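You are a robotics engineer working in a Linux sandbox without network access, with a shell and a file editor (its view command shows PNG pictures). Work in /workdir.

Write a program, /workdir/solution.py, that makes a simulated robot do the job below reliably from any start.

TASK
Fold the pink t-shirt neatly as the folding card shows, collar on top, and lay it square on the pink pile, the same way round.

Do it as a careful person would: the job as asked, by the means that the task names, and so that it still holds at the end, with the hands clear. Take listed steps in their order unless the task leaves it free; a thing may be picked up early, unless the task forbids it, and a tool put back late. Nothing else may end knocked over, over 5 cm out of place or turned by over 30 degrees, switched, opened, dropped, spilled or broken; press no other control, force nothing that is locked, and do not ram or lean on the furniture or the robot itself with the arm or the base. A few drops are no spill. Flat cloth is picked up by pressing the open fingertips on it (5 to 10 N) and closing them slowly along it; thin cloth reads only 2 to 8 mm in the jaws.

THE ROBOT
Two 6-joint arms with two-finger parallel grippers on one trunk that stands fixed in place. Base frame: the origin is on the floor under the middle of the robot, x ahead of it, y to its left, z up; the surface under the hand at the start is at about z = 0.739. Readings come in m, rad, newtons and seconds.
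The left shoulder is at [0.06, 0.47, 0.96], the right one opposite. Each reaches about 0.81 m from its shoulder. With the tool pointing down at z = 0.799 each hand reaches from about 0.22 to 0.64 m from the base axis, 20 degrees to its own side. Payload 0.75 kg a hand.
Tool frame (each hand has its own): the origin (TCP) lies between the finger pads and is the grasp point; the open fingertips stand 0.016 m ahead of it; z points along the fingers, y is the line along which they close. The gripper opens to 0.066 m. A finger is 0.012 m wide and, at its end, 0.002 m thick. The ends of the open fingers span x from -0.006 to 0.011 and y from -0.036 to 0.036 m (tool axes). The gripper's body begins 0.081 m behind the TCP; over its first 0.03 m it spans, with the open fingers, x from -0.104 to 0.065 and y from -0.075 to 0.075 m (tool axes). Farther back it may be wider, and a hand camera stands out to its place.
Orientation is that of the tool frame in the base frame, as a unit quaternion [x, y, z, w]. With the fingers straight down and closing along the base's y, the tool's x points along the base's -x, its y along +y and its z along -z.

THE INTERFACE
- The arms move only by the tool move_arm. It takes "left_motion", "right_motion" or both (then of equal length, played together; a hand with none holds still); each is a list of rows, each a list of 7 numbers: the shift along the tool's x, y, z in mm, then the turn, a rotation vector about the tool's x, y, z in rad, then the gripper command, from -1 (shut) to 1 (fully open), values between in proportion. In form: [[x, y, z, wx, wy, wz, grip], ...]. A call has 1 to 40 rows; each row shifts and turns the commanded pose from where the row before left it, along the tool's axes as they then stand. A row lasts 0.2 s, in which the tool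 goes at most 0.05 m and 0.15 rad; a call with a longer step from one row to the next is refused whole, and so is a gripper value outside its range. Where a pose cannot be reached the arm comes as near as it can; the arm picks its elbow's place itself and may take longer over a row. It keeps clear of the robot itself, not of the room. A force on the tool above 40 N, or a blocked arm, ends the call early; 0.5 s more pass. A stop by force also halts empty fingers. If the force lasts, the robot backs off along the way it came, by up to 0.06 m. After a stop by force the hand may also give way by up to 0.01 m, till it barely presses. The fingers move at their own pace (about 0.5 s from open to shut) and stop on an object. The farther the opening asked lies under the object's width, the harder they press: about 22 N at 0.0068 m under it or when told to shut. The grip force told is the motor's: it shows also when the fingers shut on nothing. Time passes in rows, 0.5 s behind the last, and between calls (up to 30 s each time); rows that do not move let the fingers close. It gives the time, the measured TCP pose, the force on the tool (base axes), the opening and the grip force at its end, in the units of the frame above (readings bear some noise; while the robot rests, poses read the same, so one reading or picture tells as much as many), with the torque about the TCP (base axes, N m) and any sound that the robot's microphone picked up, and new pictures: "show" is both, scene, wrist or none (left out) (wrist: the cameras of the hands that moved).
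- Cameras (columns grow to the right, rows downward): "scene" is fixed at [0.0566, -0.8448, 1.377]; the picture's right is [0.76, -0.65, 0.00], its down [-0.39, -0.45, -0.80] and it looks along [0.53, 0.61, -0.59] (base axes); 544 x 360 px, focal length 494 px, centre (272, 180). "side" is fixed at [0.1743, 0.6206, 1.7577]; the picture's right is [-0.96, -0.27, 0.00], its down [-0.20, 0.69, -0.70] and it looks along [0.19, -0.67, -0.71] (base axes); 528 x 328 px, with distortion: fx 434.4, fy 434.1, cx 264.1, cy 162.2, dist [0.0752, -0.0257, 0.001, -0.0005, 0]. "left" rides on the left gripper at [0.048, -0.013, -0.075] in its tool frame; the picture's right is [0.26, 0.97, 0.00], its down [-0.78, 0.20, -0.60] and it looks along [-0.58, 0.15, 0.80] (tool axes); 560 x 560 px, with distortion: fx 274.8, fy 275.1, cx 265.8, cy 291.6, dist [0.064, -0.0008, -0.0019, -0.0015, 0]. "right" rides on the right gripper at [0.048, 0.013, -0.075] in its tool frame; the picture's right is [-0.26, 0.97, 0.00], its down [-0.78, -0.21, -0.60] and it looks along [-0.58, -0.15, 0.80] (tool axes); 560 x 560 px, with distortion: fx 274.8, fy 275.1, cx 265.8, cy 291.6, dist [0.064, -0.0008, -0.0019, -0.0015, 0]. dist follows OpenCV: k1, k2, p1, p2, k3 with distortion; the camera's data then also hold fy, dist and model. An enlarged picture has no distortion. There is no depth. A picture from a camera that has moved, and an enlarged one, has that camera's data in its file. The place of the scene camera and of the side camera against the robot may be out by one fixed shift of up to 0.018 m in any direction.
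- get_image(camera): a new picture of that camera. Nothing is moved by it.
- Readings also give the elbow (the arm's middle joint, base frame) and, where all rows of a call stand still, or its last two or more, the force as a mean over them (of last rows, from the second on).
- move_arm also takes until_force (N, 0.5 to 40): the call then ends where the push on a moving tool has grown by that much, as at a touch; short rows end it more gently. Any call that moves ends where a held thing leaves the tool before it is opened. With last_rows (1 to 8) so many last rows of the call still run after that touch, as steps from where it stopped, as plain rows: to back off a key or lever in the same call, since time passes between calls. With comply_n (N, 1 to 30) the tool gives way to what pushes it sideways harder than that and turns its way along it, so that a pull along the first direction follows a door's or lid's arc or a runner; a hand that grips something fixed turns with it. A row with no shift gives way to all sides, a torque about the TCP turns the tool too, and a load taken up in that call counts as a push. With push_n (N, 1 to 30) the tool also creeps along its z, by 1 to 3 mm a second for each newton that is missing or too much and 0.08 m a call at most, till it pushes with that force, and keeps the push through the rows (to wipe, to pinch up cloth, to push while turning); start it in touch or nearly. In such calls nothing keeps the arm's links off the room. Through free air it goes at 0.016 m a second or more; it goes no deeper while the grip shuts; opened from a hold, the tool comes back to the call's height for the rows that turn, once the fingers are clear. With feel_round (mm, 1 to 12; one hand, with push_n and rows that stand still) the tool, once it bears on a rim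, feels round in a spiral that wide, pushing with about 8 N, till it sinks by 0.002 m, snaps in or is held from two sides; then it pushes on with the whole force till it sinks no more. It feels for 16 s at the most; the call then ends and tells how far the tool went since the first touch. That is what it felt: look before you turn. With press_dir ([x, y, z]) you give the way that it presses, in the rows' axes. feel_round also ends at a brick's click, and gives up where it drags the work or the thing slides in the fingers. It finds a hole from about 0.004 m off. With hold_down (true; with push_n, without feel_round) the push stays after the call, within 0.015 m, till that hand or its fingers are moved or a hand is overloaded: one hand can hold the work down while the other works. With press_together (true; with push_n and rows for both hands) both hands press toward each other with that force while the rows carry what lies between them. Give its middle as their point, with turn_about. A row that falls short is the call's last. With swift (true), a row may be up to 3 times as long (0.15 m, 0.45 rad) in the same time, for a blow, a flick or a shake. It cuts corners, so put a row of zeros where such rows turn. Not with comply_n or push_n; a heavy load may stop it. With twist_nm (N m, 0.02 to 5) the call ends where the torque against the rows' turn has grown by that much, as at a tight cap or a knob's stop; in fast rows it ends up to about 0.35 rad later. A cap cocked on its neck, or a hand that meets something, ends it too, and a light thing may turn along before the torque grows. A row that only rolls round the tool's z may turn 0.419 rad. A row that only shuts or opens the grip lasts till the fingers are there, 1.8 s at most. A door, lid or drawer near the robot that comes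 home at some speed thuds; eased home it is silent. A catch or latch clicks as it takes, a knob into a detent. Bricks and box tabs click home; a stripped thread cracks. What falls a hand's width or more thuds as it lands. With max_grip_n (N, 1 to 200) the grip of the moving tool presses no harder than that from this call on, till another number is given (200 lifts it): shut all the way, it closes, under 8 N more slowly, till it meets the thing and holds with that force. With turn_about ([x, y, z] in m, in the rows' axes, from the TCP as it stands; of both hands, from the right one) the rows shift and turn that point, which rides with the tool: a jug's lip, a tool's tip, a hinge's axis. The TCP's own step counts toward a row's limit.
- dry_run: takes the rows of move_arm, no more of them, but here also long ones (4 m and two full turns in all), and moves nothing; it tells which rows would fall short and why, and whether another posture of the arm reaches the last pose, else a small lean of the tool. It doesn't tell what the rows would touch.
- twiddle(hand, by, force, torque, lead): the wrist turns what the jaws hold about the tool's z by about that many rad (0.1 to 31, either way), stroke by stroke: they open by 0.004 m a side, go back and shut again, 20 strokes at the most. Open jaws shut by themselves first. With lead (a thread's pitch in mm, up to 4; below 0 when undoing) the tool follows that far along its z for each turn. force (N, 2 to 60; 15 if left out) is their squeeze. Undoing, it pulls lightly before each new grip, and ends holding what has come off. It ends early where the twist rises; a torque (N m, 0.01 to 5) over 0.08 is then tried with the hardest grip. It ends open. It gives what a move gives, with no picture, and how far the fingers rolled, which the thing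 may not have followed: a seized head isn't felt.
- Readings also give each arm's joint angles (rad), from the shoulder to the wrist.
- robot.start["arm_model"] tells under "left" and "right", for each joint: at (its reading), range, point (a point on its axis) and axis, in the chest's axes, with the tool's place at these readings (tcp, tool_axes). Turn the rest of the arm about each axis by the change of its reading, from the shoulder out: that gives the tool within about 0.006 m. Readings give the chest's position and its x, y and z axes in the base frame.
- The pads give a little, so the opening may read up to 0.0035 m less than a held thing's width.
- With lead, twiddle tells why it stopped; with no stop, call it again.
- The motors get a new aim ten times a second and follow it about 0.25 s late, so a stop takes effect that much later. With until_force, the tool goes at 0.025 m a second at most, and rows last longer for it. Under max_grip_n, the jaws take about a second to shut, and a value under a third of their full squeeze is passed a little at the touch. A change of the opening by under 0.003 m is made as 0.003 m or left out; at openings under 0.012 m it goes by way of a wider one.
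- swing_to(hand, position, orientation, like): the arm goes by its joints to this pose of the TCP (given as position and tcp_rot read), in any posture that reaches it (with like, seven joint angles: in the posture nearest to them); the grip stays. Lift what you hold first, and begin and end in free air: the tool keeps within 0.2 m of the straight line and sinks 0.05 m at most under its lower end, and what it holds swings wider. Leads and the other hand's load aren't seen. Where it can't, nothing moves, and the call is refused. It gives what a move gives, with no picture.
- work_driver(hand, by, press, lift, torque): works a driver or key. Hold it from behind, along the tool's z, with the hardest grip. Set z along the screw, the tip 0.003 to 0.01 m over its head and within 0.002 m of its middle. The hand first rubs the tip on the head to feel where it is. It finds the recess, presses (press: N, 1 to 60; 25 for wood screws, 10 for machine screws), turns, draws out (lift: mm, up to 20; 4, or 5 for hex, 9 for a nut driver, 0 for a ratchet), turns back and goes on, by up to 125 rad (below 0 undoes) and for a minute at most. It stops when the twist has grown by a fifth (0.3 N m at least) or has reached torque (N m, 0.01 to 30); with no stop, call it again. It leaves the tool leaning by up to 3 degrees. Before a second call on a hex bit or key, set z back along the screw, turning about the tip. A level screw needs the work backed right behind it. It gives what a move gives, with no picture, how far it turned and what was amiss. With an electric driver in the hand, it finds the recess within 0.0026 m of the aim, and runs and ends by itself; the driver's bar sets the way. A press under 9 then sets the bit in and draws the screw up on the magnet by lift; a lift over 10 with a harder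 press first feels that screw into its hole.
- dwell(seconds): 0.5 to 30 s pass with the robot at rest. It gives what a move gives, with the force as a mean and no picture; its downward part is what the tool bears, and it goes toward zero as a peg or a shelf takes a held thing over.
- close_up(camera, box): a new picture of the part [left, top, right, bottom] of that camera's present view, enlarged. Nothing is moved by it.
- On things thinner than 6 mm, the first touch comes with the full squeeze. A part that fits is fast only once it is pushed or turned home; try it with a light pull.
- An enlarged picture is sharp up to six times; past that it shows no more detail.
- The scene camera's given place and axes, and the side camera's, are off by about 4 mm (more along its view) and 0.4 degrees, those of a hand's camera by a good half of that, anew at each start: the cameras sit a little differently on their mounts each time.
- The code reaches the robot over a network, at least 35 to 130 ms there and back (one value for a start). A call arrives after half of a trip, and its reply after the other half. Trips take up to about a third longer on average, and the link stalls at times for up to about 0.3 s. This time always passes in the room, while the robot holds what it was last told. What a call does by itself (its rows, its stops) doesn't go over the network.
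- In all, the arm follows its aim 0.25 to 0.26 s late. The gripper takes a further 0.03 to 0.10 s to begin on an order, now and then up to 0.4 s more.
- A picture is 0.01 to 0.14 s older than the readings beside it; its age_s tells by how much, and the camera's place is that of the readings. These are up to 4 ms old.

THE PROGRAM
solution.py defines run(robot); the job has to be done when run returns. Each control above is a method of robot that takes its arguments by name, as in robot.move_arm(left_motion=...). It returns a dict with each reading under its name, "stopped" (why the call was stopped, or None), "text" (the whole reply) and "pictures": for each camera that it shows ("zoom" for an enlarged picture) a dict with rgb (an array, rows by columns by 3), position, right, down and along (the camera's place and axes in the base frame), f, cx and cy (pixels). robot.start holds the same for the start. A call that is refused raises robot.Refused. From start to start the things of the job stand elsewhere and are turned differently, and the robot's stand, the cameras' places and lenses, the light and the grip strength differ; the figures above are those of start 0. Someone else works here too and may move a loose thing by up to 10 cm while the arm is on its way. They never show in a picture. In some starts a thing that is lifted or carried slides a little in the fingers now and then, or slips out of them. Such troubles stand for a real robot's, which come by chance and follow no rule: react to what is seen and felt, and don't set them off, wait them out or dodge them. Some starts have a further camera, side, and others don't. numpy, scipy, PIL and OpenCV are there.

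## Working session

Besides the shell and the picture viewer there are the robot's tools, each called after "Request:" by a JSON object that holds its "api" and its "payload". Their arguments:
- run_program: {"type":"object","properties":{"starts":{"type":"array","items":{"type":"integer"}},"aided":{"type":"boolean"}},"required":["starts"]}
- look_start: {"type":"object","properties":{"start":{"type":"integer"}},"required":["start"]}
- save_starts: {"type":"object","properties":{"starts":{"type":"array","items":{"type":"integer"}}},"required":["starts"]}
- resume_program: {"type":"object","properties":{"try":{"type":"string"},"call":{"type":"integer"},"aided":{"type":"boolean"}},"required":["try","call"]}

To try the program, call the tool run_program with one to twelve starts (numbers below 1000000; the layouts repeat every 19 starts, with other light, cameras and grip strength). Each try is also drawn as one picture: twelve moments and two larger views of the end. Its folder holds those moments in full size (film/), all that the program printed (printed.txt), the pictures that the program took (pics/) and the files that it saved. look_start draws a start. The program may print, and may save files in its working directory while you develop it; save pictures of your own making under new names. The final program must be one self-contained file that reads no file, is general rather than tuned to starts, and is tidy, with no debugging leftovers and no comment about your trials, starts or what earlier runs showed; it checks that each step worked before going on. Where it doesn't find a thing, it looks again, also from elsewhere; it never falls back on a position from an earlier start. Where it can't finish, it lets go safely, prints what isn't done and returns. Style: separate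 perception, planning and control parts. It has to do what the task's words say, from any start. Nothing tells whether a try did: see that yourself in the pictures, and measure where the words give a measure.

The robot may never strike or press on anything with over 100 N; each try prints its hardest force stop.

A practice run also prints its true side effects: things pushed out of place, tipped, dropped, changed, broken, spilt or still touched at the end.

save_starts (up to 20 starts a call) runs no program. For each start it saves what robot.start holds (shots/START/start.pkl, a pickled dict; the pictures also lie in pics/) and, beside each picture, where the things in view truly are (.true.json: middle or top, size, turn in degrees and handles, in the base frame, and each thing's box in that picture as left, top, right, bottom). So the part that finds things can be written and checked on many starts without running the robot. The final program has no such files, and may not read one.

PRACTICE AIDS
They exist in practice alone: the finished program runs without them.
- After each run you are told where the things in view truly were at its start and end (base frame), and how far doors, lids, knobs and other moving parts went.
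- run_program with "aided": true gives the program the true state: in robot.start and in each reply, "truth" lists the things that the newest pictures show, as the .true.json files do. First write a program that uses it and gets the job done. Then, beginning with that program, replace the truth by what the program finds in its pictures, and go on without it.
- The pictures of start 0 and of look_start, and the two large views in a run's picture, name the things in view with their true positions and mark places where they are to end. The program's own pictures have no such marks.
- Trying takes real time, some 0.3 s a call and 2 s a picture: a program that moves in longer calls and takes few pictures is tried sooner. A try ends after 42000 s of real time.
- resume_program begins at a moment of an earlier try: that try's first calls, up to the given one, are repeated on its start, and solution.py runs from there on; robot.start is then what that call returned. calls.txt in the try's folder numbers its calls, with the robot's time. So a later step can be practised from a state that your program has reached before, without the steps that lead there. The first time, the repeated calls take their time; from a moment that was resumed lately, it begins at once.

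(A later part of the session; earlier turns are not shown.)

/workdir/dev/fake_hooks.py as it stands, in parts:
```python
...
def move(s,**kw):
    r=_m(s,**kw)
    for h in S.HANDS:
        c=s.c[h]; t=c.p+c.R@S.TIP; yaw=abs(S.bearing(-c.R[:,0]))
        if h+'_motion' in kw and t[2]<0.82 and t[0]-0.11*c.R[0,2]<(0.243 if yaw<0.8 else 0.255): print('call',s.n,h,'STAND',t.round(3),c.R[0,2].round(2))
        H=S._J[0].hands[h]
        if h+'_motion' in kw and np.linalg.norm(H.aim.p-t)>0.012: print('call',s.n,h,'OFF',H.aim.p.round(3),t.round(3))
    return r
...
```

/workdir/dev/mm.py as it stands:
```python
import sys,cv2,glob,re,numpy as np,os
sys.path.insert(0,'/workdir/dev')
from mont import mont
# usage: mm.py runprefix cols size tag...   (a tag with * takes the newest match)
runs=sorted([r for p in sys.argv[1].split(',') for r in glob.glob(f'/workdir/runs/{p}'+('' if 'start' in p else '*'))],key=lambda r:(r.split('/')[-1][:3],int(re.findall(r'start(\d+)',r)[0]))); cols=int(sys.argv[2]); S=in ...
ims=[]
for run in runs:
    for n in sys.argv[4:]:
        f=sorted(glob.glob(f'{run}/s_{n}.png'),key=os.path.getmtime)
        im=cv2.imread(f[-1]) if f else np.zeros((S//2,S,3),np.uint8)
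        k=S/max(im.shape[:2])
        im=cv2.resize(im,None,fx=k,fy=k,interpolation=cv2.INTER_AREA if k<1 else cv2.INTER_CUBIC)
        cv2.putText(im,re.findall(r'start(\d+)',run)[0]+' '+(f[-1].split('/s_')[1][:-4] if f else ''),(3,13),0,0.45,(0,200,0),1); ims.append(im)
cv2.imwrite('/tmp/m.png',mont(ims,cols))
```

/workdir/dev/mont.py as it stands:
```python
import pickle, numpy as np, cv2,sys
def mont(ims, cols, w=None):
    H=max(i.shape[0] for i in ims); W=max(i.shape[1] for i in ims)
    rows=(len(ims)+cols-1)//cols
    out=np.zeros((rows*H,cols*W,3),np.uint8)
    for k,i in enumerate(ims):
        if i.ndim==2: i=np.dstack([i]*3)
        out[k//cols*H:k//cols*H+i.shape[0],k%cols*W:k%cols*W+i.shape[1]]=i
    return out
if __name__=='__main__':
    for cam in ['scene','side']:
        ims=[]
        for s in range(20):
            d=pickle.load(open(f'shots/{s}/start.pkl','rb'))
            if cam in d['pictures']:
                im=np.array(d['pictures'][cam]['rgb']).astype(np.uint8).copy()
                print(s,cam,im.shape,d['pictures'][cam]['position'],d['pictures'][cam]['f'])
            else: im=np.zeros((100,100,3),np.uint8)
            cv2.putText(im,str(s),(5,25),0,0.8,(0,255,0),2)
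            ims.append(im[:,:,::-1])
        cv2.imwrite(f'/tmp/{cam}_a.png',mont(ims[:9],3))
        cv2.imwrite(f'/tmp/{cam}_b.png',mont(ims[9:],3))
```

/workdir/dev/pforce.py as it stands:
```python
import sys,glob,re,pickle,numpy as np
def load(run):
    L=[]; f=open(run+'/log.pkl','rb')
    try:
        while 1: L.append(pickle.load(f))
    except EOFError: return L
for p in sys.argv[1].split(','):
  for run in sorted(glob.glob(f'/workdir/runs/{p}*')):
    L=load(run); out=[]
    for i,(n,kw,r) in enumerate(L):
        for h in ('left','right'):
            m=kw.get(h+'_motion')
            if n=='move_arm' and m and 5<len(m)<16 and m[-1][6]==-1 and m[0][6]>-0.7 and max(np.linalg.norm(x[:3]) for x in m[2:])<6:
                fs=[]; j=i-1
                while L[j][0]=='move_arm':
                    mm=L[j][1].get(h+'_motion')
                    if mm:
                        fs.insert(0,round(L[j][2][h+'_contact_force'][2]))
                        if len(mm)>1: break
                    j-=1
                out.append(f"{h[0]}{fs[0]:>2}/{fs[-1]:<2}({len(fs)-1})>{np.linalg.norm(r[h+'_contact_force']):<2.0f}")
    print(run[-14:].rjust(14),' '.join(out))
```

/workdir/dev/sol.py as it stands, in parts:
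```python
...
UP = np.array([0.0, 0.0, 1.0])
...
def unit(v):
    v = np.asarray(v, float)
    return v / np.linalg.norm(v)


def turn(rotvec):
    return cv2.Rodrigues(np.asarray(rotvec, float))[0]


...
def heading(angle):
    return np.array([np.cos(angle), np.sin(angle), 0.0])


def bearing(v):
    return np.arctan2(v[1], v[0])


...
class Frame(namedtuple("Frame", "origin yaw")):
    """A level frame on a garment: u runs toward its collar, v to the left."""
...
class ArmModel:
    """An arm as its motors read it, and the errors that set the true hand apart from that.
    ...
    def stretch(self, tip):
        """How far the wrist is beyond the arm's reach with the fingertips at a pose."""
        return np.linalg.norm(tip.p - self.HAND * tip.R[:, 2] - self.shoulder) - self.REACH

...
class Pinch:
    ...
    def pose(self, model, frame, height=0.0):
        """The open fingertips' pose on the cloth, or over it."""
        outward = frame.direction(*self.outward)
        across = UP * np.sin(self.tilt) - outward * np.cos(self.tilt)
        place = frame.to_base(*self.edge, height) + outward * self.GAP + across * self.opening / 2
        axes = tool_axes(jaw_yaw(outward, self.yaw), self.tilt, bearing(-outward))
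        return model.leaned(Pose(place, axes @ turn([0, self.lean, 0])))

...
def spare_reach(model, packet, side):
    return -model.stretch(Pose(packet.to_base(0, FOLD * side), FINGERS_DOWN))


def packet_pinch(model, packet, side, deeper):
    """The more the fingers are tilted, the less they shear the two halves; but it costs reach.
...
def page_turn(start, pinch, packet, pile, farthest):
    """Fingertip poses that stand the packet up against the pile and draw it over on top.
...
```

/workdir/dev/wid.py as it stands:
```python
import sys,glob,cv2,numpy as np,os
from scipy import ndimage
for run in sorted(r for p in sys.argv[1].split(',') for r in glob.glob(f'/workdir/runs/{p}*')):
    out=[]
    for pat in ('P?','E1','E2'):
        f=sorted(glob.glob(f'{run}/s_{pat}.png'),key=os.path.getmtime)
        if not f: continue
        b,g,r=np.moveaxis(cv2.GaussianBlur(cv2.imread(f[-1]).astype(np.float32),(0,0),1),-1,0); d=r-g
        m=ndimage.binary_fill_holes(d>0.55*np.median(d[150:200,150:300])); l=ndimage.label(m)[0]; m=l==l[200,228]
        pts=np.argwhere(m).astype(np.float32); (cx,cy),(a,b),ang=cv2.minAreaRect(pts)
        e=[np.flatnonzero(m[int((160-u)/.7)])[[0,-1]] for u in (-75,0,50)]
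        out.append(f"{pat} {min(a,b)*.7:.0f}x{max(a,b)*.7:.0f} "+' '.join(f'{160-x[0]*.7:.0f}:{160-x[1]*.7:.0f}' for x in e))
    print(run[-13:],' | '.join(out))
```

Request:
{"api": "run_program", "payload": {"starts": [5016,5017,5018,5020,5021,5024,5027,5029,5032,5033,5034,5036], "aided": true}}

```text
start 5016: the program ran to its end; ended at 204 s after 146 calls; force stops 0; side effects: none; picture: runs/036_start5016/film.png
truly, at the start (base frame, m): pink t-shirt middle [0.481, 0.065, 0.733], its own corners (two of the hem, then the upper outer ends) [[0.246, -0.031, 0.733], [0.32, 0.261, 0.733], [0.636, 0.263, 0.734], [0.523, -0.183, 0.734]], the middle of its top edge [0.656, 0.02, 0.733], 100% lying open; folded pink t-shirt middle [0.414, -0.42, 0.761], turned -107.0 degrees; folded pink t-shirt middle [0.418, -0.417, 0.741], turned -109.0 degrees
truly, at the end (base frame, m): pink t-shirt middle [0.404, -0.412, 0.783], its own corners (two of the hem, then the upper outer ends) [[0.513, -0.398, 0.776], [0.473, -0.476, 0.781], [0.445, -0.37, 0.781], [0.41, -0.444, 0.782]], the middle of its top edge [0.496, -0.439, 0.773], 28% lying open; folded pink t-shirt middle [0.413, -0.423, 0.761], turned -106.0 degrees; folded pink t-shirt middle [0.418, -0.419, 0.741], turned -109.0 degrees
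Done: the shirt is folded and lies square on the pile.

start 5017: the program ran to its end; ended at 225 s after 162 calls; force stops 0; side effects: none; picture: runs/036_start5017/film.png
truly, at the start (base frame, m): pink t-shirt middle [0.425, 0.074, 0.743], its own corners (two of the hem, then the upper outer ends) [[0.234, -0.094, 0.742], [0.208, 0.206, 0.743], [0.506, 0.312, 0.743], [0.546, -0.147, 0.743]], the middle of its top edge [0.605, 0.09, 0.742], 100% lying open; folded pink t-shirt middle [0.5, -0.379, 0.771], turned -109.0 degrees; folded pink t-shirt middle [0.502, -0.377, 0.75], turned -112.0 degrees
truly, at the end (base frame, m): pink t-shirt middle [0.479, -0.392, 0.793], its own corners (two of the hem, then the upper outer ends) [[0.591, -0.366, 0.789], [0.56, -0.429, 0.791], [0.512, -0.345, 0.791], [0.48, -0.444, 0.795]], the middle of its top edge [0.578, -0.394, 0.792], 27% lying open; folded pink t-shirt middle [0.499, -0.388, 0.771], turned -108.0 degrees; folded pink t-shirt middle [0.501, -0.386, 0.75], turned -110.0 degrees
Not done: have it neat and square with the pile. Reason: the shirt is 32 mm off the pile's edges.

start 5018: the program ran to its end; ended at 223 s after 164 calls; force stops 0; side effects: none; picture: runs/036_start5018/film.png
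truly, at the start (base frame, m): pink t-shirt middle [0.454, -0.11, 0.747], its own corners (two of the hem, then the upper outer ends) [[0.257, -0.27, 0.747], [0.242, 0.03, 0.747], [0.544, 0.125, 0.748], [0.567, -0.335, 0.748]], the middle of its top edge [0.634, -0.101, 0.747], 100% lying open; folded pink t-shirt middle [0.327, -0.517, 0.775], turned -87.0 degrees; folded pink t-shirt middle [0.332, -0.508, 0.755], turned -89.0 degrees
truly, at the end (base frame, m): pink t-shirt middle [0.322, -0.522, 0.798], its own corners (two of the hem, then the upper outer ends) [[0.426, -0.479, 0.79], [0.41, -0.56, 0.792], [0.349, -0.475, 0.795], [0.33, -0.556, 0.797]], the middle of its top edge [0.419, -0.514, 0.794], 28% lying open; folded pink t-shirt middle [0.327, -0.517, 0.775], turned -87.0 degrees; folded pink t-shirt middle [0.332, -0.508, 0.755], turned -89.0 degrees
Done: the shirt is folded and lies square on the pile.

start 5020: the program ran to its end; ended at 226 s after 155 calls; force stops 0; side effects: none; picture: runs/036_start5020/film.png
truly, at the start (base frame, m): pink t-shirt middle [0.452, -0.059, 0.738], its own corners (two of the hem, then the upper outer ends) [[0.246, -0.208, 0.738], [0.248, 0.093, 0.738], [0.555, 0.171, 0.739], [0.551, -0.29, 0.739]], the middle of its top edge [0.632, -0.06, 0.738], 100% lying open; folded pink t-shirt middle [0.406, -0.519, 0.766], turned -111.0 degrees; folded pink t-shirt middle [0.409, -0.517, 0.746], turned -114.0 degrees
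truly, at the end (base frame, m): pink t-shirt middle [0.395, -0.516, 0.789], its own corners (two of the hem, then the upper outer ends) [[0.495, -0.51, 0.783], [0.458, -0.585, 0.781], [0.437, -0.486, 0.786], [0.395, -0.559, 0.79]], the middle of its top edge [0.487, -0.548, 0.78], 28% lying open; folded pink t-shirt middle [0.406, -0.519, 0.766], turned -111.0 degrees; folded pink t-shirt middle [0.409, -0.517, 0.746], turned -114.0 degrees
Done: the shirt is folded and lies square on the pile.

start 5021: the program ran to its end; ended at 219 s after 151 calls; force stops 0; side effects: none; picture: runs/036_start5021/film.png
truly, at the start (base frame, m): pink t-shirt middle [0.413, 0.034, 0.748], its own corners (two of the hem, then the upper outer ends) [[0.199, -0.103, 0.747], [0.219, 0.197, 0.748], [0.529, 0.257, 0.749], [0.499, -0.203, 0.749]], the middle of its top edge [0.593, 0.022, 0.747], 100% lying open; folded pink t-shirt middle [0.406, -0.392, 0.776], turned -115.0 degrees; folded pink t-shirt middle [0.408, -0.391, 0.756], turned -118.0 degrees; folding card middle [0.724, -0.333, 0.878], turned -100.0 degrees
truly, at the end (base frame, m): pink t-shirt middle [0.397, -0.39, 0.799], its own corners (two of the hem, then the upper outer ends) [[0.505, -0.394, 0.795], [0.444, -0.461, 0.788], [0.445, -0.363, 0.796], [0.394, -0.43, 0.797]], the middle of its top edge [0.485, -0.425, 0.794], 28% lying open; folded pink t-shirt middle [0.406, -0.392, 0.776], turned -115.0 degrees; folded pink t-shirt middle [0.408, -0.391, 0.756], turned -118.0 degrees
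Done: the shirt is folded and lies square on the pile.

start 5024: the program ran to its end; ended at 195 s after 140 calls; force stops 0; side effects: none; picture: runs/036_start5024/film.png
truly, at the start (base frame, m): pink t-shirt middle [0.471, 0.095, 0.747], its own corners (two of the hem, then the upper outer ends) [[0.258, -0.044, 0.746], [0.275, 0.257, 0.747], [0.585, 0.319, 0.747], [0.559, -0.141, 0.748]], the middle of its top edge [0.651, 0.084, 0.746], 100% lying open; folded pink t-shirt middle [0.409, -0.335, 0.775], turned -98.0 degrees; folded pink t-shirt middle [0.414, -0.331, 0.754], turned -101.0 degrees
truly, at the end (base frame, m): pink t-shirt middle [0.398, -0.331, 0.797], its own corners (two of the hem, then the upper outer ends) [[0.501, -0.324, 0.799], [0.485, -0.387, 0.792], [0.43, -0.285, 0.795], [0.403, -0.374, 0.799]], the middle of its top edge [0.49, -0.344, 0.803], 27% lying open; folded pink t-shirt middle [0.409, -0.335, 0.775], turned -99.0 degrees; folded pink t-shirt middle [0.413, -0.331, 0.754], turned -101.0 degrees
Done: the shirt is folded and lies square on the pile.

start 5027: the program ran to its end; ended at 206 s after 144 calls; force stops 0; side effects: none; picture: runs/036_start5027/film.png
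truly, at the start (base frame, m): pink t-shirt middle [0.418, 0.121, 0.736], its own corners (two of the hem, then the upper outer ends) [[0.237, -0.058, 0.736], [0.194, 0.24, 0.736], [0.485, 0.363, 0.737], [0.551, -0.093, 0.737]], the middle of its top edge [0.597, 0.146, 0.736], 100% lying open; folded pink t-shirt middle [0.374, -0.339, 0.764], turned -59.0 degrees; folded pink t-shirt middle [0.374, -0.332, 0.744], turned -61.0 degrees
truly, at the end (base frame, m): pink t-shirt middle [0.365, -0.347, 0.786], its own corners (two of the hem, then the upper outer ends) [[0.439, -0.262, 0.783], [0.465, -0.34, 0.782], [0.372, -0.295, 0.784], [0.396, -0.38, 0.788]], the middle of its top edge [0.449, -0.302, 0.787], 29% lying open; folded pink t-shirt middle [0.374, -0.339, 0.764], turned -59.0 degrees; folded pink t-shirt middle [0.374, -0.332, 0.744], turned -61.0 degrees; folding card middle [0.649, -0.389, 0.867], turned -86.0 degrees
Done: the shirt is folded and lies square on the pile.

start 5029: the program ran to its end; ended at 228 s after 162 calls; force stops 0; side effects: none; picture: runs/036_start5029/film.png
truly, at the start (base frame, m): pink t-shirt middle [0.405, -0.122, 0.743], its own corners (two of the hem, then the upper outer ends) [[0.182, -0.243, 0.742], [0.223, 0.055, 0.743], [0.537, 0.092, 0.743], [0.474, -0.364, 0.743]], the middle of its top edge [0.584, -0.147, 0.742], 100% lying open; folded pink t-shirt middle [0.34, -0.482, 0.771], turned -109.0 degrees; folded pink t-shirt middle [0.344, -0.479, 0.75], turned -112.0 degrees
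truly, at the end (base frame, m): pink t-shirt middle [0.326, -0.483, 0.794], its own corners (two of the hem, then the upper outer ends) [[0.408, -0.456, 0.794], [0.401, -0.547, 0.789], [0.366, -0.444, 0.8], [0.325, -0.534, 0.795]], the middle of its top edge [0.419, -0.511, 0.785], 27% lying open; folded pink t-shirt middle [0.34, -0.482, 0.771], turned -109.0 degrees; folded pink t-shirt middle [0.344, -0.479, 0.75], turned -112.0 degrees
Done: the shirt is folded and lies square on the pile.

start 5032: the program ran to its end; ended at 227 s after 163 calls; force stops 0; side effects: none; picture: runs/036_start5032/film.png
truly, at the start (base frame, m): pink t-shirt middle [0.509, 0.047, 0.737], its own corners (two of the hem, then the upper outer ends) [[0.302, -0.101, 0.736], [0.305, 0.2, 0.737], [0.612, 0.277, 0.737], [0.607, -0.184, 0.737]], the middle of its top edge [0.689, 0.046, 0.736], 100% lying open
truly, at the end (base frame, m): pink t-shirt middle [0.491, -0.477, 0.787], its own corners (two of the hem, then the upper outer ends) [[0.564, -0.391, 0.783], [0.592, -0.469, 0.781], [0.484, -0.413, 0.785], [0.518, -0.51, 0.79]], the middle of its top edge [0.575, -0.432, 0.788], 27% lying open; folded pink t-shirt middle [0.503, -0.47, 0.765], turned -64.0 degrees; folded pink t-shirt middle [0.504, -0.459, 0.744], turned -67.0 degrees
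Done: the shirt is folded and lies square on the pile.

start 5033: the program ran to its end; ended at 218 s after 162 calls; force stops 0; side effects: none; picture: runs/036_start5033/film.png
truly, at the start (base frame, m): pink t-shirt middle [0.459, -0.018, 0.75], its own corners (two of the hem, then the upper outer ends) [[0.25, -0.163, 0.75], [0.258, 0.138, 0.751], [0.566, 0.209, 0.751], [0.554, -0.251, 0.751]], the middle of its top edge [0.639, -0.023, 0.75], 100% lying open; folded pink t-shirt middle [0.363, -0.337, 0.779], turned -109.0 degrees; folded pink t-shirt middle [0.367, -0.335, 0.758], turned -112.0 degrees
truly, at the end (base frame, m): pink t-shirt middle [0.358, -0.343, 0.802], its own corners (two of the hem, then the upper outer ends) [[0.461, -0.341, 0.797], [0.423, -0.407, 0.79], [0.405, -0.305, 0.803], [0.361, -0.369, 0.798]], the middle of its top edge [0.448, -0.375, 0.8], 27% lying open; folded pink t-shirt middle [0.363, -0.338, 0.779], turned -109.0 degrees; folded pink t-shirt middle [0.367, -0.335, 0.758], turned -112.0 degrees
Done: the shirt is folded and lies square on the pile.

start 5034: the program ran to its end; ended at 214 s after 158 calls; force stops 0; side effects: none; picture: runs/036_start5034/film.png
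truly, at the start (base frame, m): pink t-shirt middle [0.42, -0.037, 0.737], its own corners (two of the hem, then the upper outer ends) [[0.243, -0.22, 0.736], [0.193, 0.077, 0.737], [0.481, 0.207, 0.737], [0.558, -0.247, 0.737]], the middle of its top edge [0.597, -0.006, 0.736], 100% lying open; folded pink t-shirt middle [0.416, -0.387, 0.765], turned -61.0 degrees; folded pink t-shirt middle [0.417, -0.378, 0.744], turned -63.0 degrees
truly, at the end (base frame, m): pink t-shirt middle [0.414, -0.396, 0.788], its own corners (two of the hem, then the upper outer ends) [[0.487, -0.31, 0.785], [0.52, -0.386, 0.785], [0.408, -0.337, 0.785], [0.449, -0.44, 0.793]], the middle of its top edge [0.494, -0.344, 0.788], 27% lying open; folded pink t-shirt middle [0.416, -0.387, 0.765], turned -61.0 degrees; folded pink t-shirt middle [0.417, -0.378, 0.744], turned -63.0 degrees
Done: the shirt is folded and lies square on the pile.

start 5036: the program ran to its end; ended at 225 s after 156 calls; force stops 0; side effects: none; picture: runs/036_start5036/film.png
truly, at the start (base frame, m): pink t-shirt middle [0.425, 0.074, 0.749], its own corners (two of the hem, then the upper outer ends) [[0.234, -0.094, 0.749], [0.208, 0.206, 0.749], [0.506, 0.312, 0.75], [0.546, -0.147, 0.75]], the middle of its top edge [0.604, 0.09, 0.749], 100% lying open
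truly, at the end (base frame, m): pink t-shirt middle [0.485, -0.393, 0.801], its own corners (two of the hem, then the upper outer ends) [[0.591, -0.378, 0.8], [0.565, -0.44, 0.797], [0.52, -0.348, 0.802], [0.495, -0.446, 0.802]], the middle of its top edge [0.584, -0.399, 0.801], 27% lying open; folded pink t-shirt middle [0.498, -0.39, 0.778], turned -108.0 degrees; folded pink t-shirt middle [0.501, -0.387, 0.757], turned -111.0 degrees
Not done: have it neat and square with the pile. Reason: the shirt is 26 mm off the pile's edges.
```

```bash
cd /workdir && python3 dev/wid.py 036 | sed 's/| E1[^|]*//'; for f in $(ls -v runs/036_*/dev.txt); do echo $(echo $f | cut -c15-18) $(grep -E '^E2 ' $f | sed 's/(\[\[.*\]\],/top/') $(grep -E '^E1 true' $f | sed 's/.*\]\],/was/') $(grep -cE 'TROUBLE|STOP' $f); done; python3 dev/pforce.py 036 | cut -c10-; sed -n '/^P1/,$p' runs/036_start5017/dev.txt | cut -c1-170 | grep -v "clos\|get_"; python3 dev/mm.py 036 6 300 'P?' E2 El
```

```text
036_start5016 P? 178x206 91:-84 89:-86 84:-84 | E2 181x199 91:-78 94:-86 91:-81
036_start5017 P? 175x201 91:-84 47:-84 74:-84 | E2 187x200 66:-117 76:-106 85:-89
036_start5018 P? 180x201 93:-84 91:-85 86:-85 | E2 186x197 85:-86 83:-98 82:-99
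036_start5020 P? 178x205 86:-85 89:-88 86:-88 | E2 183x198 84:-84 87:-91 89:-88
036_start5021 P? 179x200 91:-83 91:-86 90:-87 | E2 190x195 86:-85 90:-94 93:-88
036_start5024 P? 169x195 84:-84 80:-82 79:-85 | E2 177x196 88:-77 89:-84 91:-86
036_start5027 P? 179x198 91:-84 90:-86 86:-85 | E2 184x198 88:-86 87:-95 84:-98
036_start5029 P? 178x203 86:-90 86:-91 84:-86 | E2 178x196 77:-91 82:-95 82:-87
036_start5032 P? 170x196 83:-84 84:-85 84:-84 | E2 176x199 70:-93 75:-93 78:-83
036_start5033 P? 176x202 86:-86 86:-88 84:-83 | E2 185x194 78:-87 82:-99 82:-100
036_start5034 P? 172x198 86:-84 85:-86 84:-83 | E2 180x197 77:-87 79:-94 82:-95
036_start5036 P? 175x205 90:-84 50:-84 75:-85 | E2 187x201 65:-114 79:-107 86:-91
5016 E2 star [-2. 5.] -0.1 [13. 22.] E2 true [[-99, -71], [73, -78], [89, 83], [-92, 90]] top 34) was 37) 0
5017 E2 star [-10. -6.] 16.3 [34. 22.] E2 true [[-80, -102], [82, -66], [72, 82], [-113, 55]] top 35) was 47) 1
5018 E2 star [3. 5.] 0.3 [17. 24.] E2 true [[-83, 83], [-88, -79], [71, -93], [100, 70]] top 43) was 43) 0
5020 E2 star [-2. 4.] 2.0 [ 9. 20.] E2 true [[-95, -81], [77, -82], [81, 82], [-98, 80]] top 35) was 35) 0
5021 E2 star [-2. 8.] 3.1 [13. 20.] E2 true [[-93, -81], [74, -81], [87, 80], [-91, 82]] top 34) was 40) 0
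5024 E2 star [-10. 6.] 0.1 [ 6. 12.] E2 true [[-97, -75], [77, -73], [92, 74], [-95, 86]] top 33) was 37) 0
5027 E2 star [-7. 3.] -1.3 [13. 16.] E2 true [[-89, 86], [-101, -81], [62, -99], [97, 74]] top 34) was 36) 0
5029 E2 star [-2. -2.] 2.9 [11. 20.] E2 true [[-91, -89], [75, -85], [82, 74], [-101, 71]] top 36) was 36) 0
5032 E2 star [-9. -5.] 3.4 [11. 14.] E2 true [[-99, 78], [-96, -82], [66, -91], [85, 86]] top 32) was 32) 0
5033 E2 star [5. 1.] 0.8 [17. 28.] E2 true [[-86, -84], [73, -98], [99, 66], [-82, 76]] top 39) was 39) 0
5034 E2 star [-3. 3.] 2.4 [11. 18.] E2 true [[-86, 76], [-83, -86], [78, -92], [97, 71]] top 39) was 39) 0
5036 E2 star [-3. -5.] 14.5 [28. 30.] E2 true [[-77, -99], [84, -68], [68, 92], [-105, 61]] top 38) was 47) 1
t5016 l 4/7 (3)>11 r 2/8 (3)>11 l 3/8 (2)>10 r 2/7 (3)>14 l 6/7 (1)>10 r 2/8 (3)>11 r 3/7 (2)>13
t5017 l 9/9 (0)>11 r 3/7 (2)>12 l 3/7 (3)>13 r 2/7 (3)>12 l 5/9 (1)>7  r 3/7 (3)>9  r 7/7 (0)>14
t5018 l 4/7 (1)>14 r 2/9 (2)>4  l 2/8 (2)>16 r 2/8 (2)>12 l 3/8 (2)>12 r 3/8 (3)>11 r 2/8 (4)>13
t5020 l11/11(0)>11 r 2/7 (2)>11 l 2/7 (2)>10 r 4/7 (2)>12 l13/13(0)>8  r 3/7 (1)>8  r 2/8 (3)>11
t5021 l11/11(0)>12 r 3/8 (3)>11 l 2/7 (1)>13 r 3/8 (1)>12 l14/14(0)>10 r 3/9 (2)>9  r 3/7 (2)>14
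t5024 l 5/8 (1)>12 r 8/8 (0)>12 l 4/10(3)>5  r 4/7 (2)>12 l 3/7 (1)>10 r 3/9 (1)>9  r 8/8 (0)>13
t5027 l 7/8 (1)>12 r 6/10(1)>15 l 2/7 (2)>13 r 4/7 (2)>11 l 9/9 (0)>8  r 5/8 (2)>8  r 2/7 (2)>11
t5029 l 2/7 (3)>12 r 2/8 (1)>13 l 3/7 (3)>14 r10/10(0)>12 l 3/7 (4)>10 r 4/10(1)>10 r 3/7 (3)>13
t5032 l 2/8 (3)>10 r10/10(0)>13 l 4/8 (1)>14 l 2/7 (2)>12 r 5/7 (2)>13 l 2/10(3)>11 r 4/8 (3)>13 r 2/6 (2)>13
t5033 l 3/8 (2)>13 r 3/9 (3)>15 l 3/7 (1)>2  r 6/6 (1)>13 l 2/9 (2)>10 r 3/7 (1)>9  r 2/9 (1)>14 r 8/8 (0)>12
t5034 l 3/7 (3)>11 r 2/7 (2)>12 l 4/8 (2)>13 r 4/9 (2)>11 l 2/7 (2)>8  r 3/8 (1)>9  r 3/7 (4)>17
t5036 l10/10(0)>12 r 4/7 (1)>13 l 2/8 (2)>14 r 4/6 (1)>12 l11/11(0)>10 r 3/9 (2)>7  r 8/8 (0)>13 r10/10(0)>13
P1 n 131 (565,-188,-16.0) (561,-178,-15.9) 0.81 [8. 6.] ([[376, -40], [373, 28], [307, -62], [289, 46], [379, -9]], 33) -270:90 -270:54 -270:87 u201:386 u197:383 u196:381
[132] move 1s t=175.7 | r [ 515 -394 1010] e[-0.7 -1.4 -8.2] F[13  2  3] o63.6 
pile True ('(507,-377,-19.3)', np.float64(0.042), np.float64(0.672))
[134] move 2s t=178.5 | r [ 580 -104  793] e[-3.7  2.9 -1.6] F[-10  -9   0] o63.6 
[135] move 3s t=179.4 | r [ 584 -104  769] e[-0.3  2.8 -0. ] F[2 1 1] o35.8 
[136] move 13s t=180.4 | r [ 584 -105  750] e[-0.1  2.3  1.7] F[ 1 -1  4] o36.0 
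[137] move 16s t=181.3 | r [ 585 -105  749] e[0.4 2.4 4.1] F[-2 -2  7] o35.8 
[138] move 52s t=183.8 | r [ 586 -113  750] e[1.4 9.2 9.7] F[ 9 10  3] o3.2 
release (561,-178,-15.9) ([[77, -33], [73, 33], [9, -57], [-11, 49], [80, -2]], 31)
[140] move 19s t=184.9 | r [ 586 -110  748] e[-0.4  4.3  4.2] F[-9 -9  6] o30.0 
[141] move 21s t=186.5 | r [591 -93 793] e[ -1.3  -1.5 -10.7] F[ 1  0 -4] o30.0 
[142] move 3s t=187.2 | r [ 585 -112  790] e[ 0.3 -1.6 -6.3] F[10  8 -2] o30.0 
[143] move 5s t=188.7 | r [ 584 -110  768] e[ 0.1 -0.2 -2.2] F[1 1 2] o42.0 
[144] move 10s t=189.7 | r [ 583 -111  750] e[-1.1 -1.2  0.6] F[-7 -6  7] o41.6 
[145] move 57s t=192.7 | r [ 584 -120  751] e[0.4 8.  7.4] F[ 8 10  2] o6.8 
[146] move 111s t=199.3 | r [ 491 -442  798] e[-2.1  7.9 -0.6] F[-3  2  5] o6.4 
release (561,-178,-15.9) ([[79, -165], [65, -231], [-3, -166], [-9, -268], [74, -191]], 100)
[148] move 12s t=200.3 | r [ 488 -455  804] e[-1.4  7.4 -2. ] F[ 3 -1 -6] o30.4 
[149] move 8s t=202.1 | r [ 472 -493  875] e[-3.8  7.  -3.7] F[ 4  0 -4] o30.4 
== E
[150] move 2s t=205.2 | r [ 515 -394 1015] e[-0.4 -0.9 -3.2] F[-12  -2  -5] o63.6 
E1 star [-13.   6.] 15.3 [24. 18.]
E1 true [[-77, -97], [82, -62], [62, 89], [-114, 55]] ([[80, 51], [69, -17], [-2, 45], [-3, -57], [77, 23]], 47)
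[153] move 2s t=208.8 | r [ 474 -409  853] e[-4.8  5.2 -4.5] F[ 7  2 -1] o63.6 
[154] move 24s t=212.0 | r [ 473 -428  849] e[-3.9  6.4 -4.2] F[ 0  0 -4] o63.6 
[155] move 3s t=216.2 | l [330  46 867] e[ 0.3  3.1 -3.7] F[-1  2  2] o66.0 
[158] move 2s t=219.7 | r [ 514 -391 1011] e[-1.   2.2 -6.5] F[ 1  0 -3] o63.6 
E2 star [-10.  -6.] 16.3 [34. 22.]
E2 true [[-80, -102], [82, -66], [72, 82], [-113, 55]] ([[81, 49], [71, -20], [-1, 45], [-1, -59], [77, 19]], 35)
TROUBLE inspect the shirt is 32 mm off the pile's edges
[161] move 1s t=221.3 | l [333  44 938] e[ 2.6  1.4 -2.8] F[ 0  0 -4] o66.0 | r [ 514 -390 1013] e[-0.9  2.5 -5.3] F[ 0 -1 -3] o63.6 
[162] move 2s t=224.7 | l [ 329  198 1012] e[-0.5 -1.6  0.7] F[-5  5 -2] o66.0 | r [ 329 -200 1011] e[-1.2 -0.4 -0.1] F[5 4 2] o63.6 
```

View /tmp/m.png

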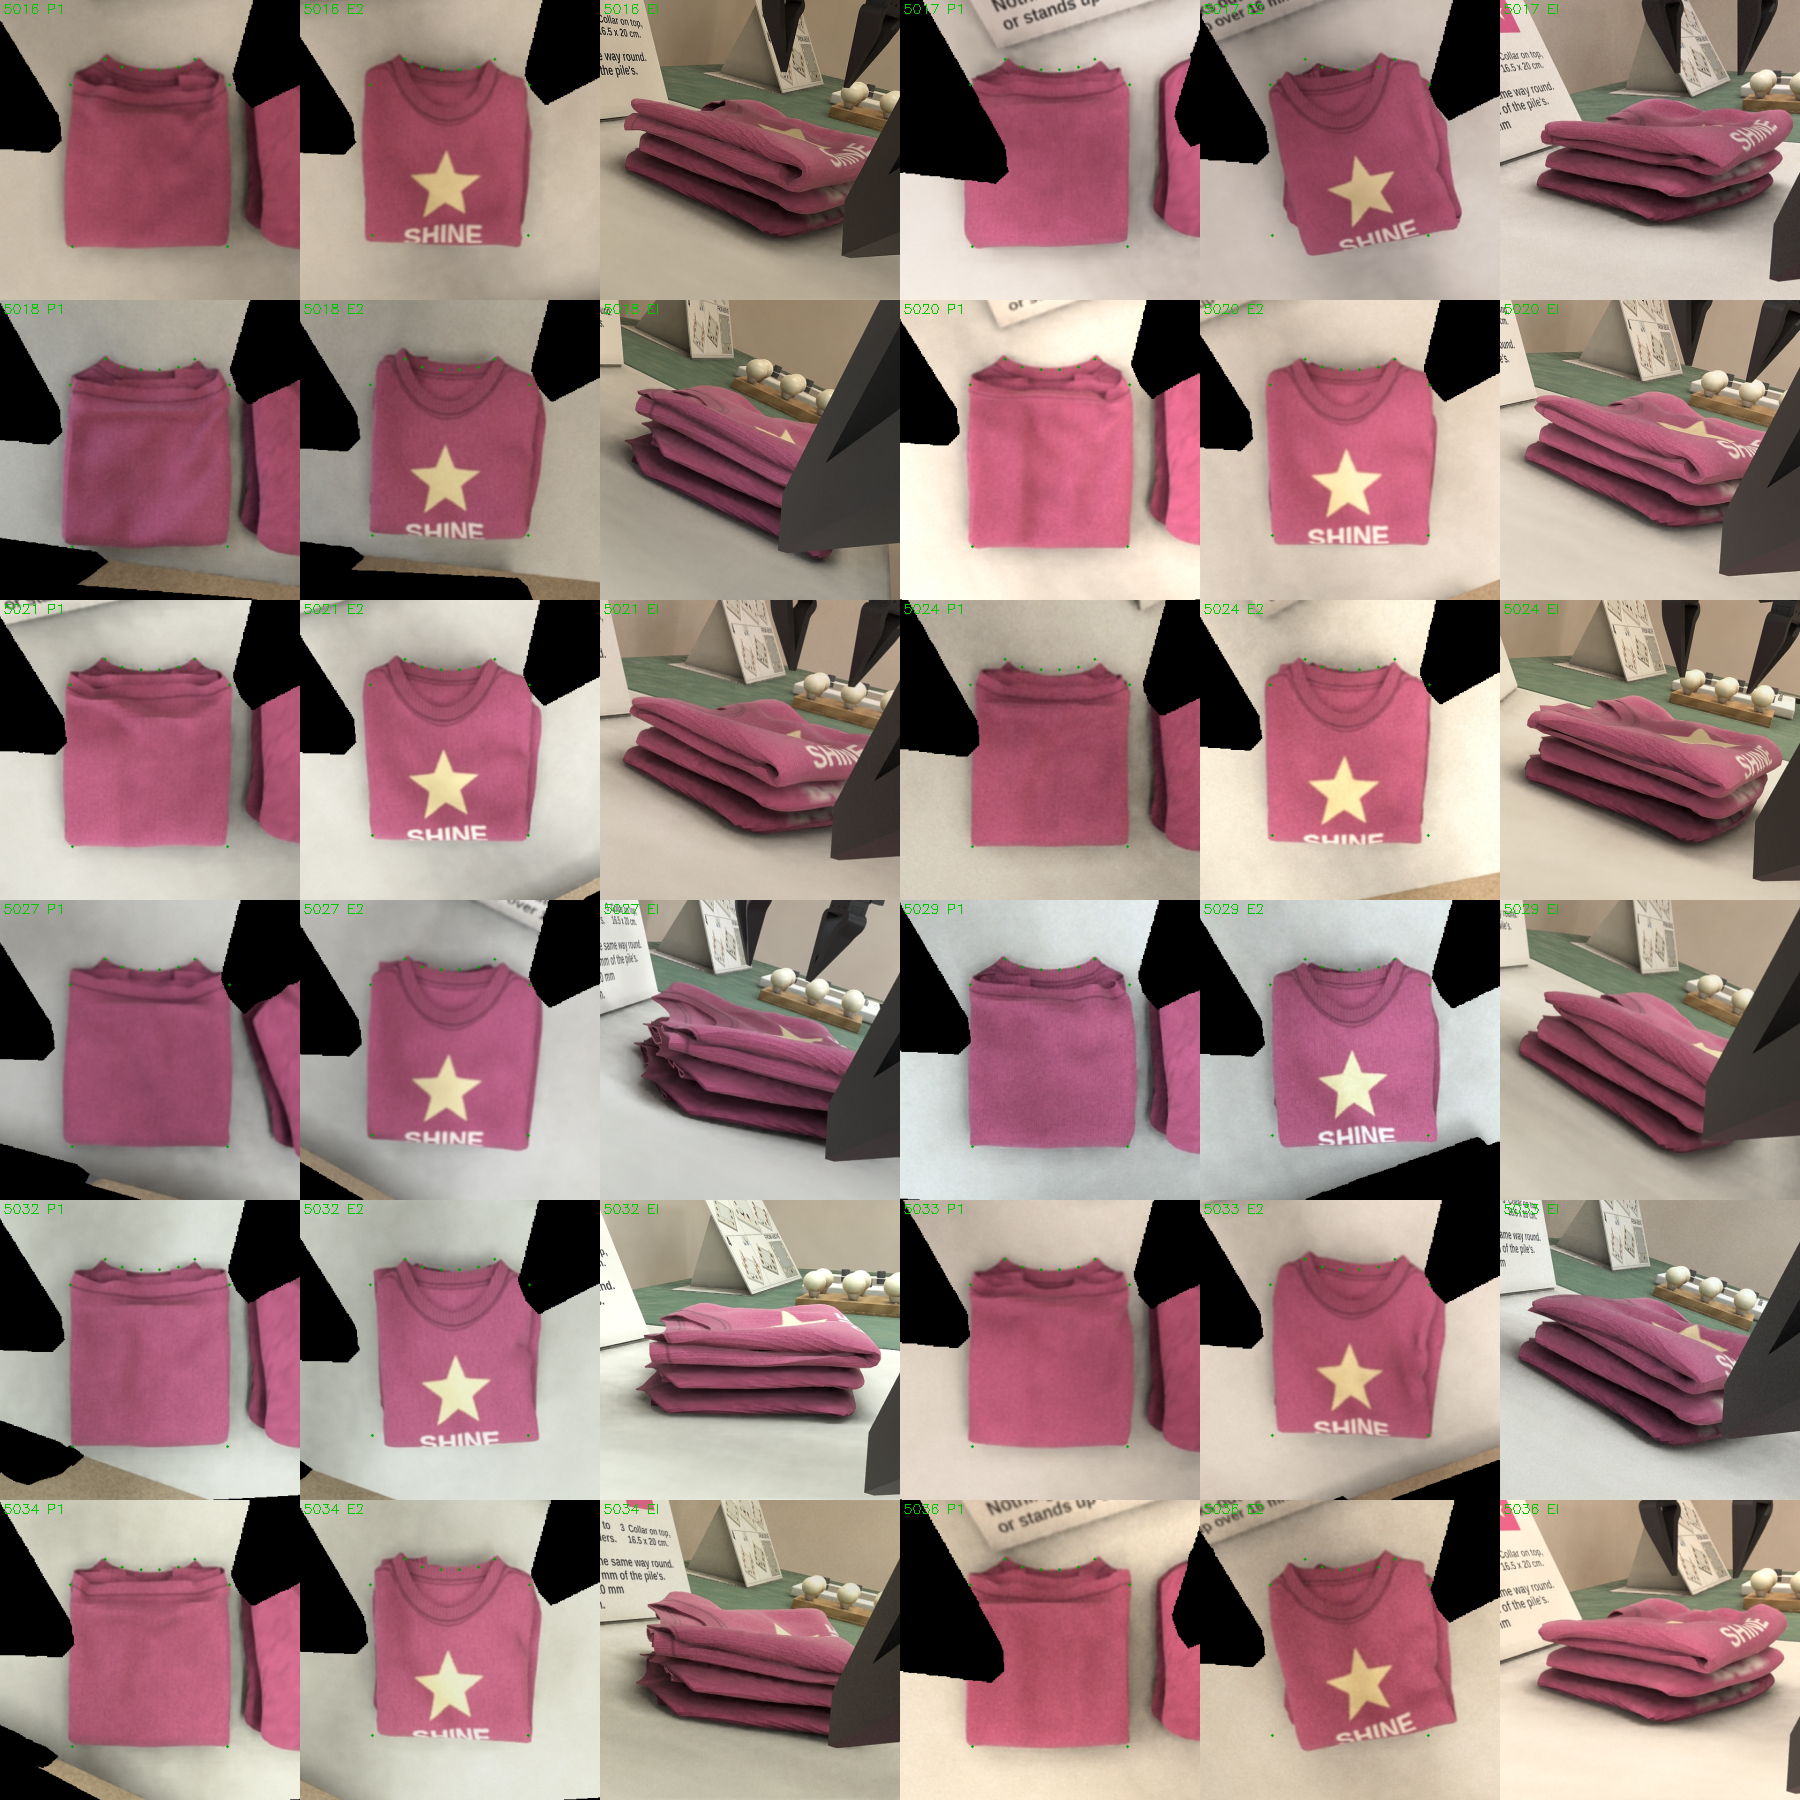

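```bash
cd /workdir && cat > dev/pmove.py <<'EOF'
import sys,glob,re,pickle,numpy as np
def load(run):
    L=[]; f=open(run+'/log.pkl','rb')
    try:
        while 1: L.append(pickle.load(f))
    except EOFError: return L
for p in sys.argv[1].split(','):
  for run in sorted(glob.glob(f'/workdir/runs/{p}*')):
    L=load(run); T=open(run+'/dev.txt').read(); e=int(re.findall(r'== E\n\[(\d+)\]',T)[0]); last=None; out=[]
    for i,(n,kw,r) in enumerate(L):
        P=[t for t in r.get('truth') or [] if t['name'].startswith('folded')]
        if len(P)==2:
            c=np.array(max(P,key=lambda t:t['centre'][2])['centre'][:2])
            if last is not None and np.linalg.norm(c-last)>0.0015: out.append((i-e,np.round((c-last)*1000).tolist()))
            last=c
    S=re.findall(r'E1 true.*\n\[\d+\] move.*\| r .*? e(\[.*?\]) F',T)
    print(run[-13:],out,S)
EOF
python3 dev/pmove.py 034,036; python3 - <<'EOF'
import sys,pickle,numpy as np
sys.path.insert(0,'/workdir/dev')
from sol import *
m=ArmModel(pickle.load(open('/workdir/shots/1/start.pkl','rb')),'right')
pk=Frame(np.array([.561,-.178,.74]),np.radians(-16)); pile=Frame(np.array([.507,-.377,.782]),np.radians(-19.3))
P=packet_pinch(m,pk,1,0.006); s=P.pose(m,pk); print(spare_reach(m,pk,1),P.outward,s.R[:,2],m.stretch(s))
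end=page_turn(s,P,pk,pile,0.672)[-1]
def flat(R,up):
    y=R[:,1]*sg; return turn(unit(np.cross(y,up))*np.arccos(y@up))@R
sg=np.sign(s.R[2,1]); C=flat(end.R,-UP)@flat(s.R,UP).T
print('implied yaw of held cloth',np.degrees(bearing(C@heading(pk.yaw))-pile.yaw), end.R[:,2])
EOF
```

```text
034_start1008 [] ['[-4.5  2.9 -4.8]']
034_start2002 [(4, [1.0, -3.0])] ['[-1.6  3.8 -6.3]']
034_start2008 [] ['[-0.5  2.9  0.6]']
034_start2019 [] []
034_start3002 [] ['[-3.6  2.6 -1.1]']
034_start3004 [] []
034_start3006 [] ['[-0.7  5.8 -0.9]']
034_start3007 [] ['[-3.5  0.8 -1.1]']
034_start3010 [] ['[-0.9  0.2  1.4]']
034_start3013 [(4, [2.0, -3.0])] ['[-4.   3.6 -1.1]']
034_start3018 [(-2, [4.0, -4.0])] []
034_start3020 [] []
036_start5016 [(4, [-1.0, -3.0])] ['[-2.2  5.2 -2.3]']
036_start5017 [(-2, [0.0, -2.0]), (4, [-1.0, -7.0])] ['[-4.8  5.2 -4.5]']
036_start5018 [] []
036_start5020 [] ['[-1.6  4.5 -0.4]']
036_start5021 [] ['[-1.4  0.1  0.2]']
036_start5024 [] ['[-3.1  3.7 -4. ]']
036_start5027 [] ['[-3.2  4.4 -1.5]']
036_start5029 [] []
036_start5032 [(-2, [5.0, -6.0])] []
036_start5033 [] []
036_start5034 [] []
036_start5036 [(-2, [-1.0, -6.0]), (4, [-1.0, -5.0])] ['[-4.8  5.3 -7. ]']
-0.054912786376904554 [-0.26476552  0.96431282] [ 0.49430922 -0.23047302 -0.83817694] -0.0014655789787594298
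implied yaw of held cloth 15.814560737412668 [ 0.76258224  0.54774725 -0.34415298]
```

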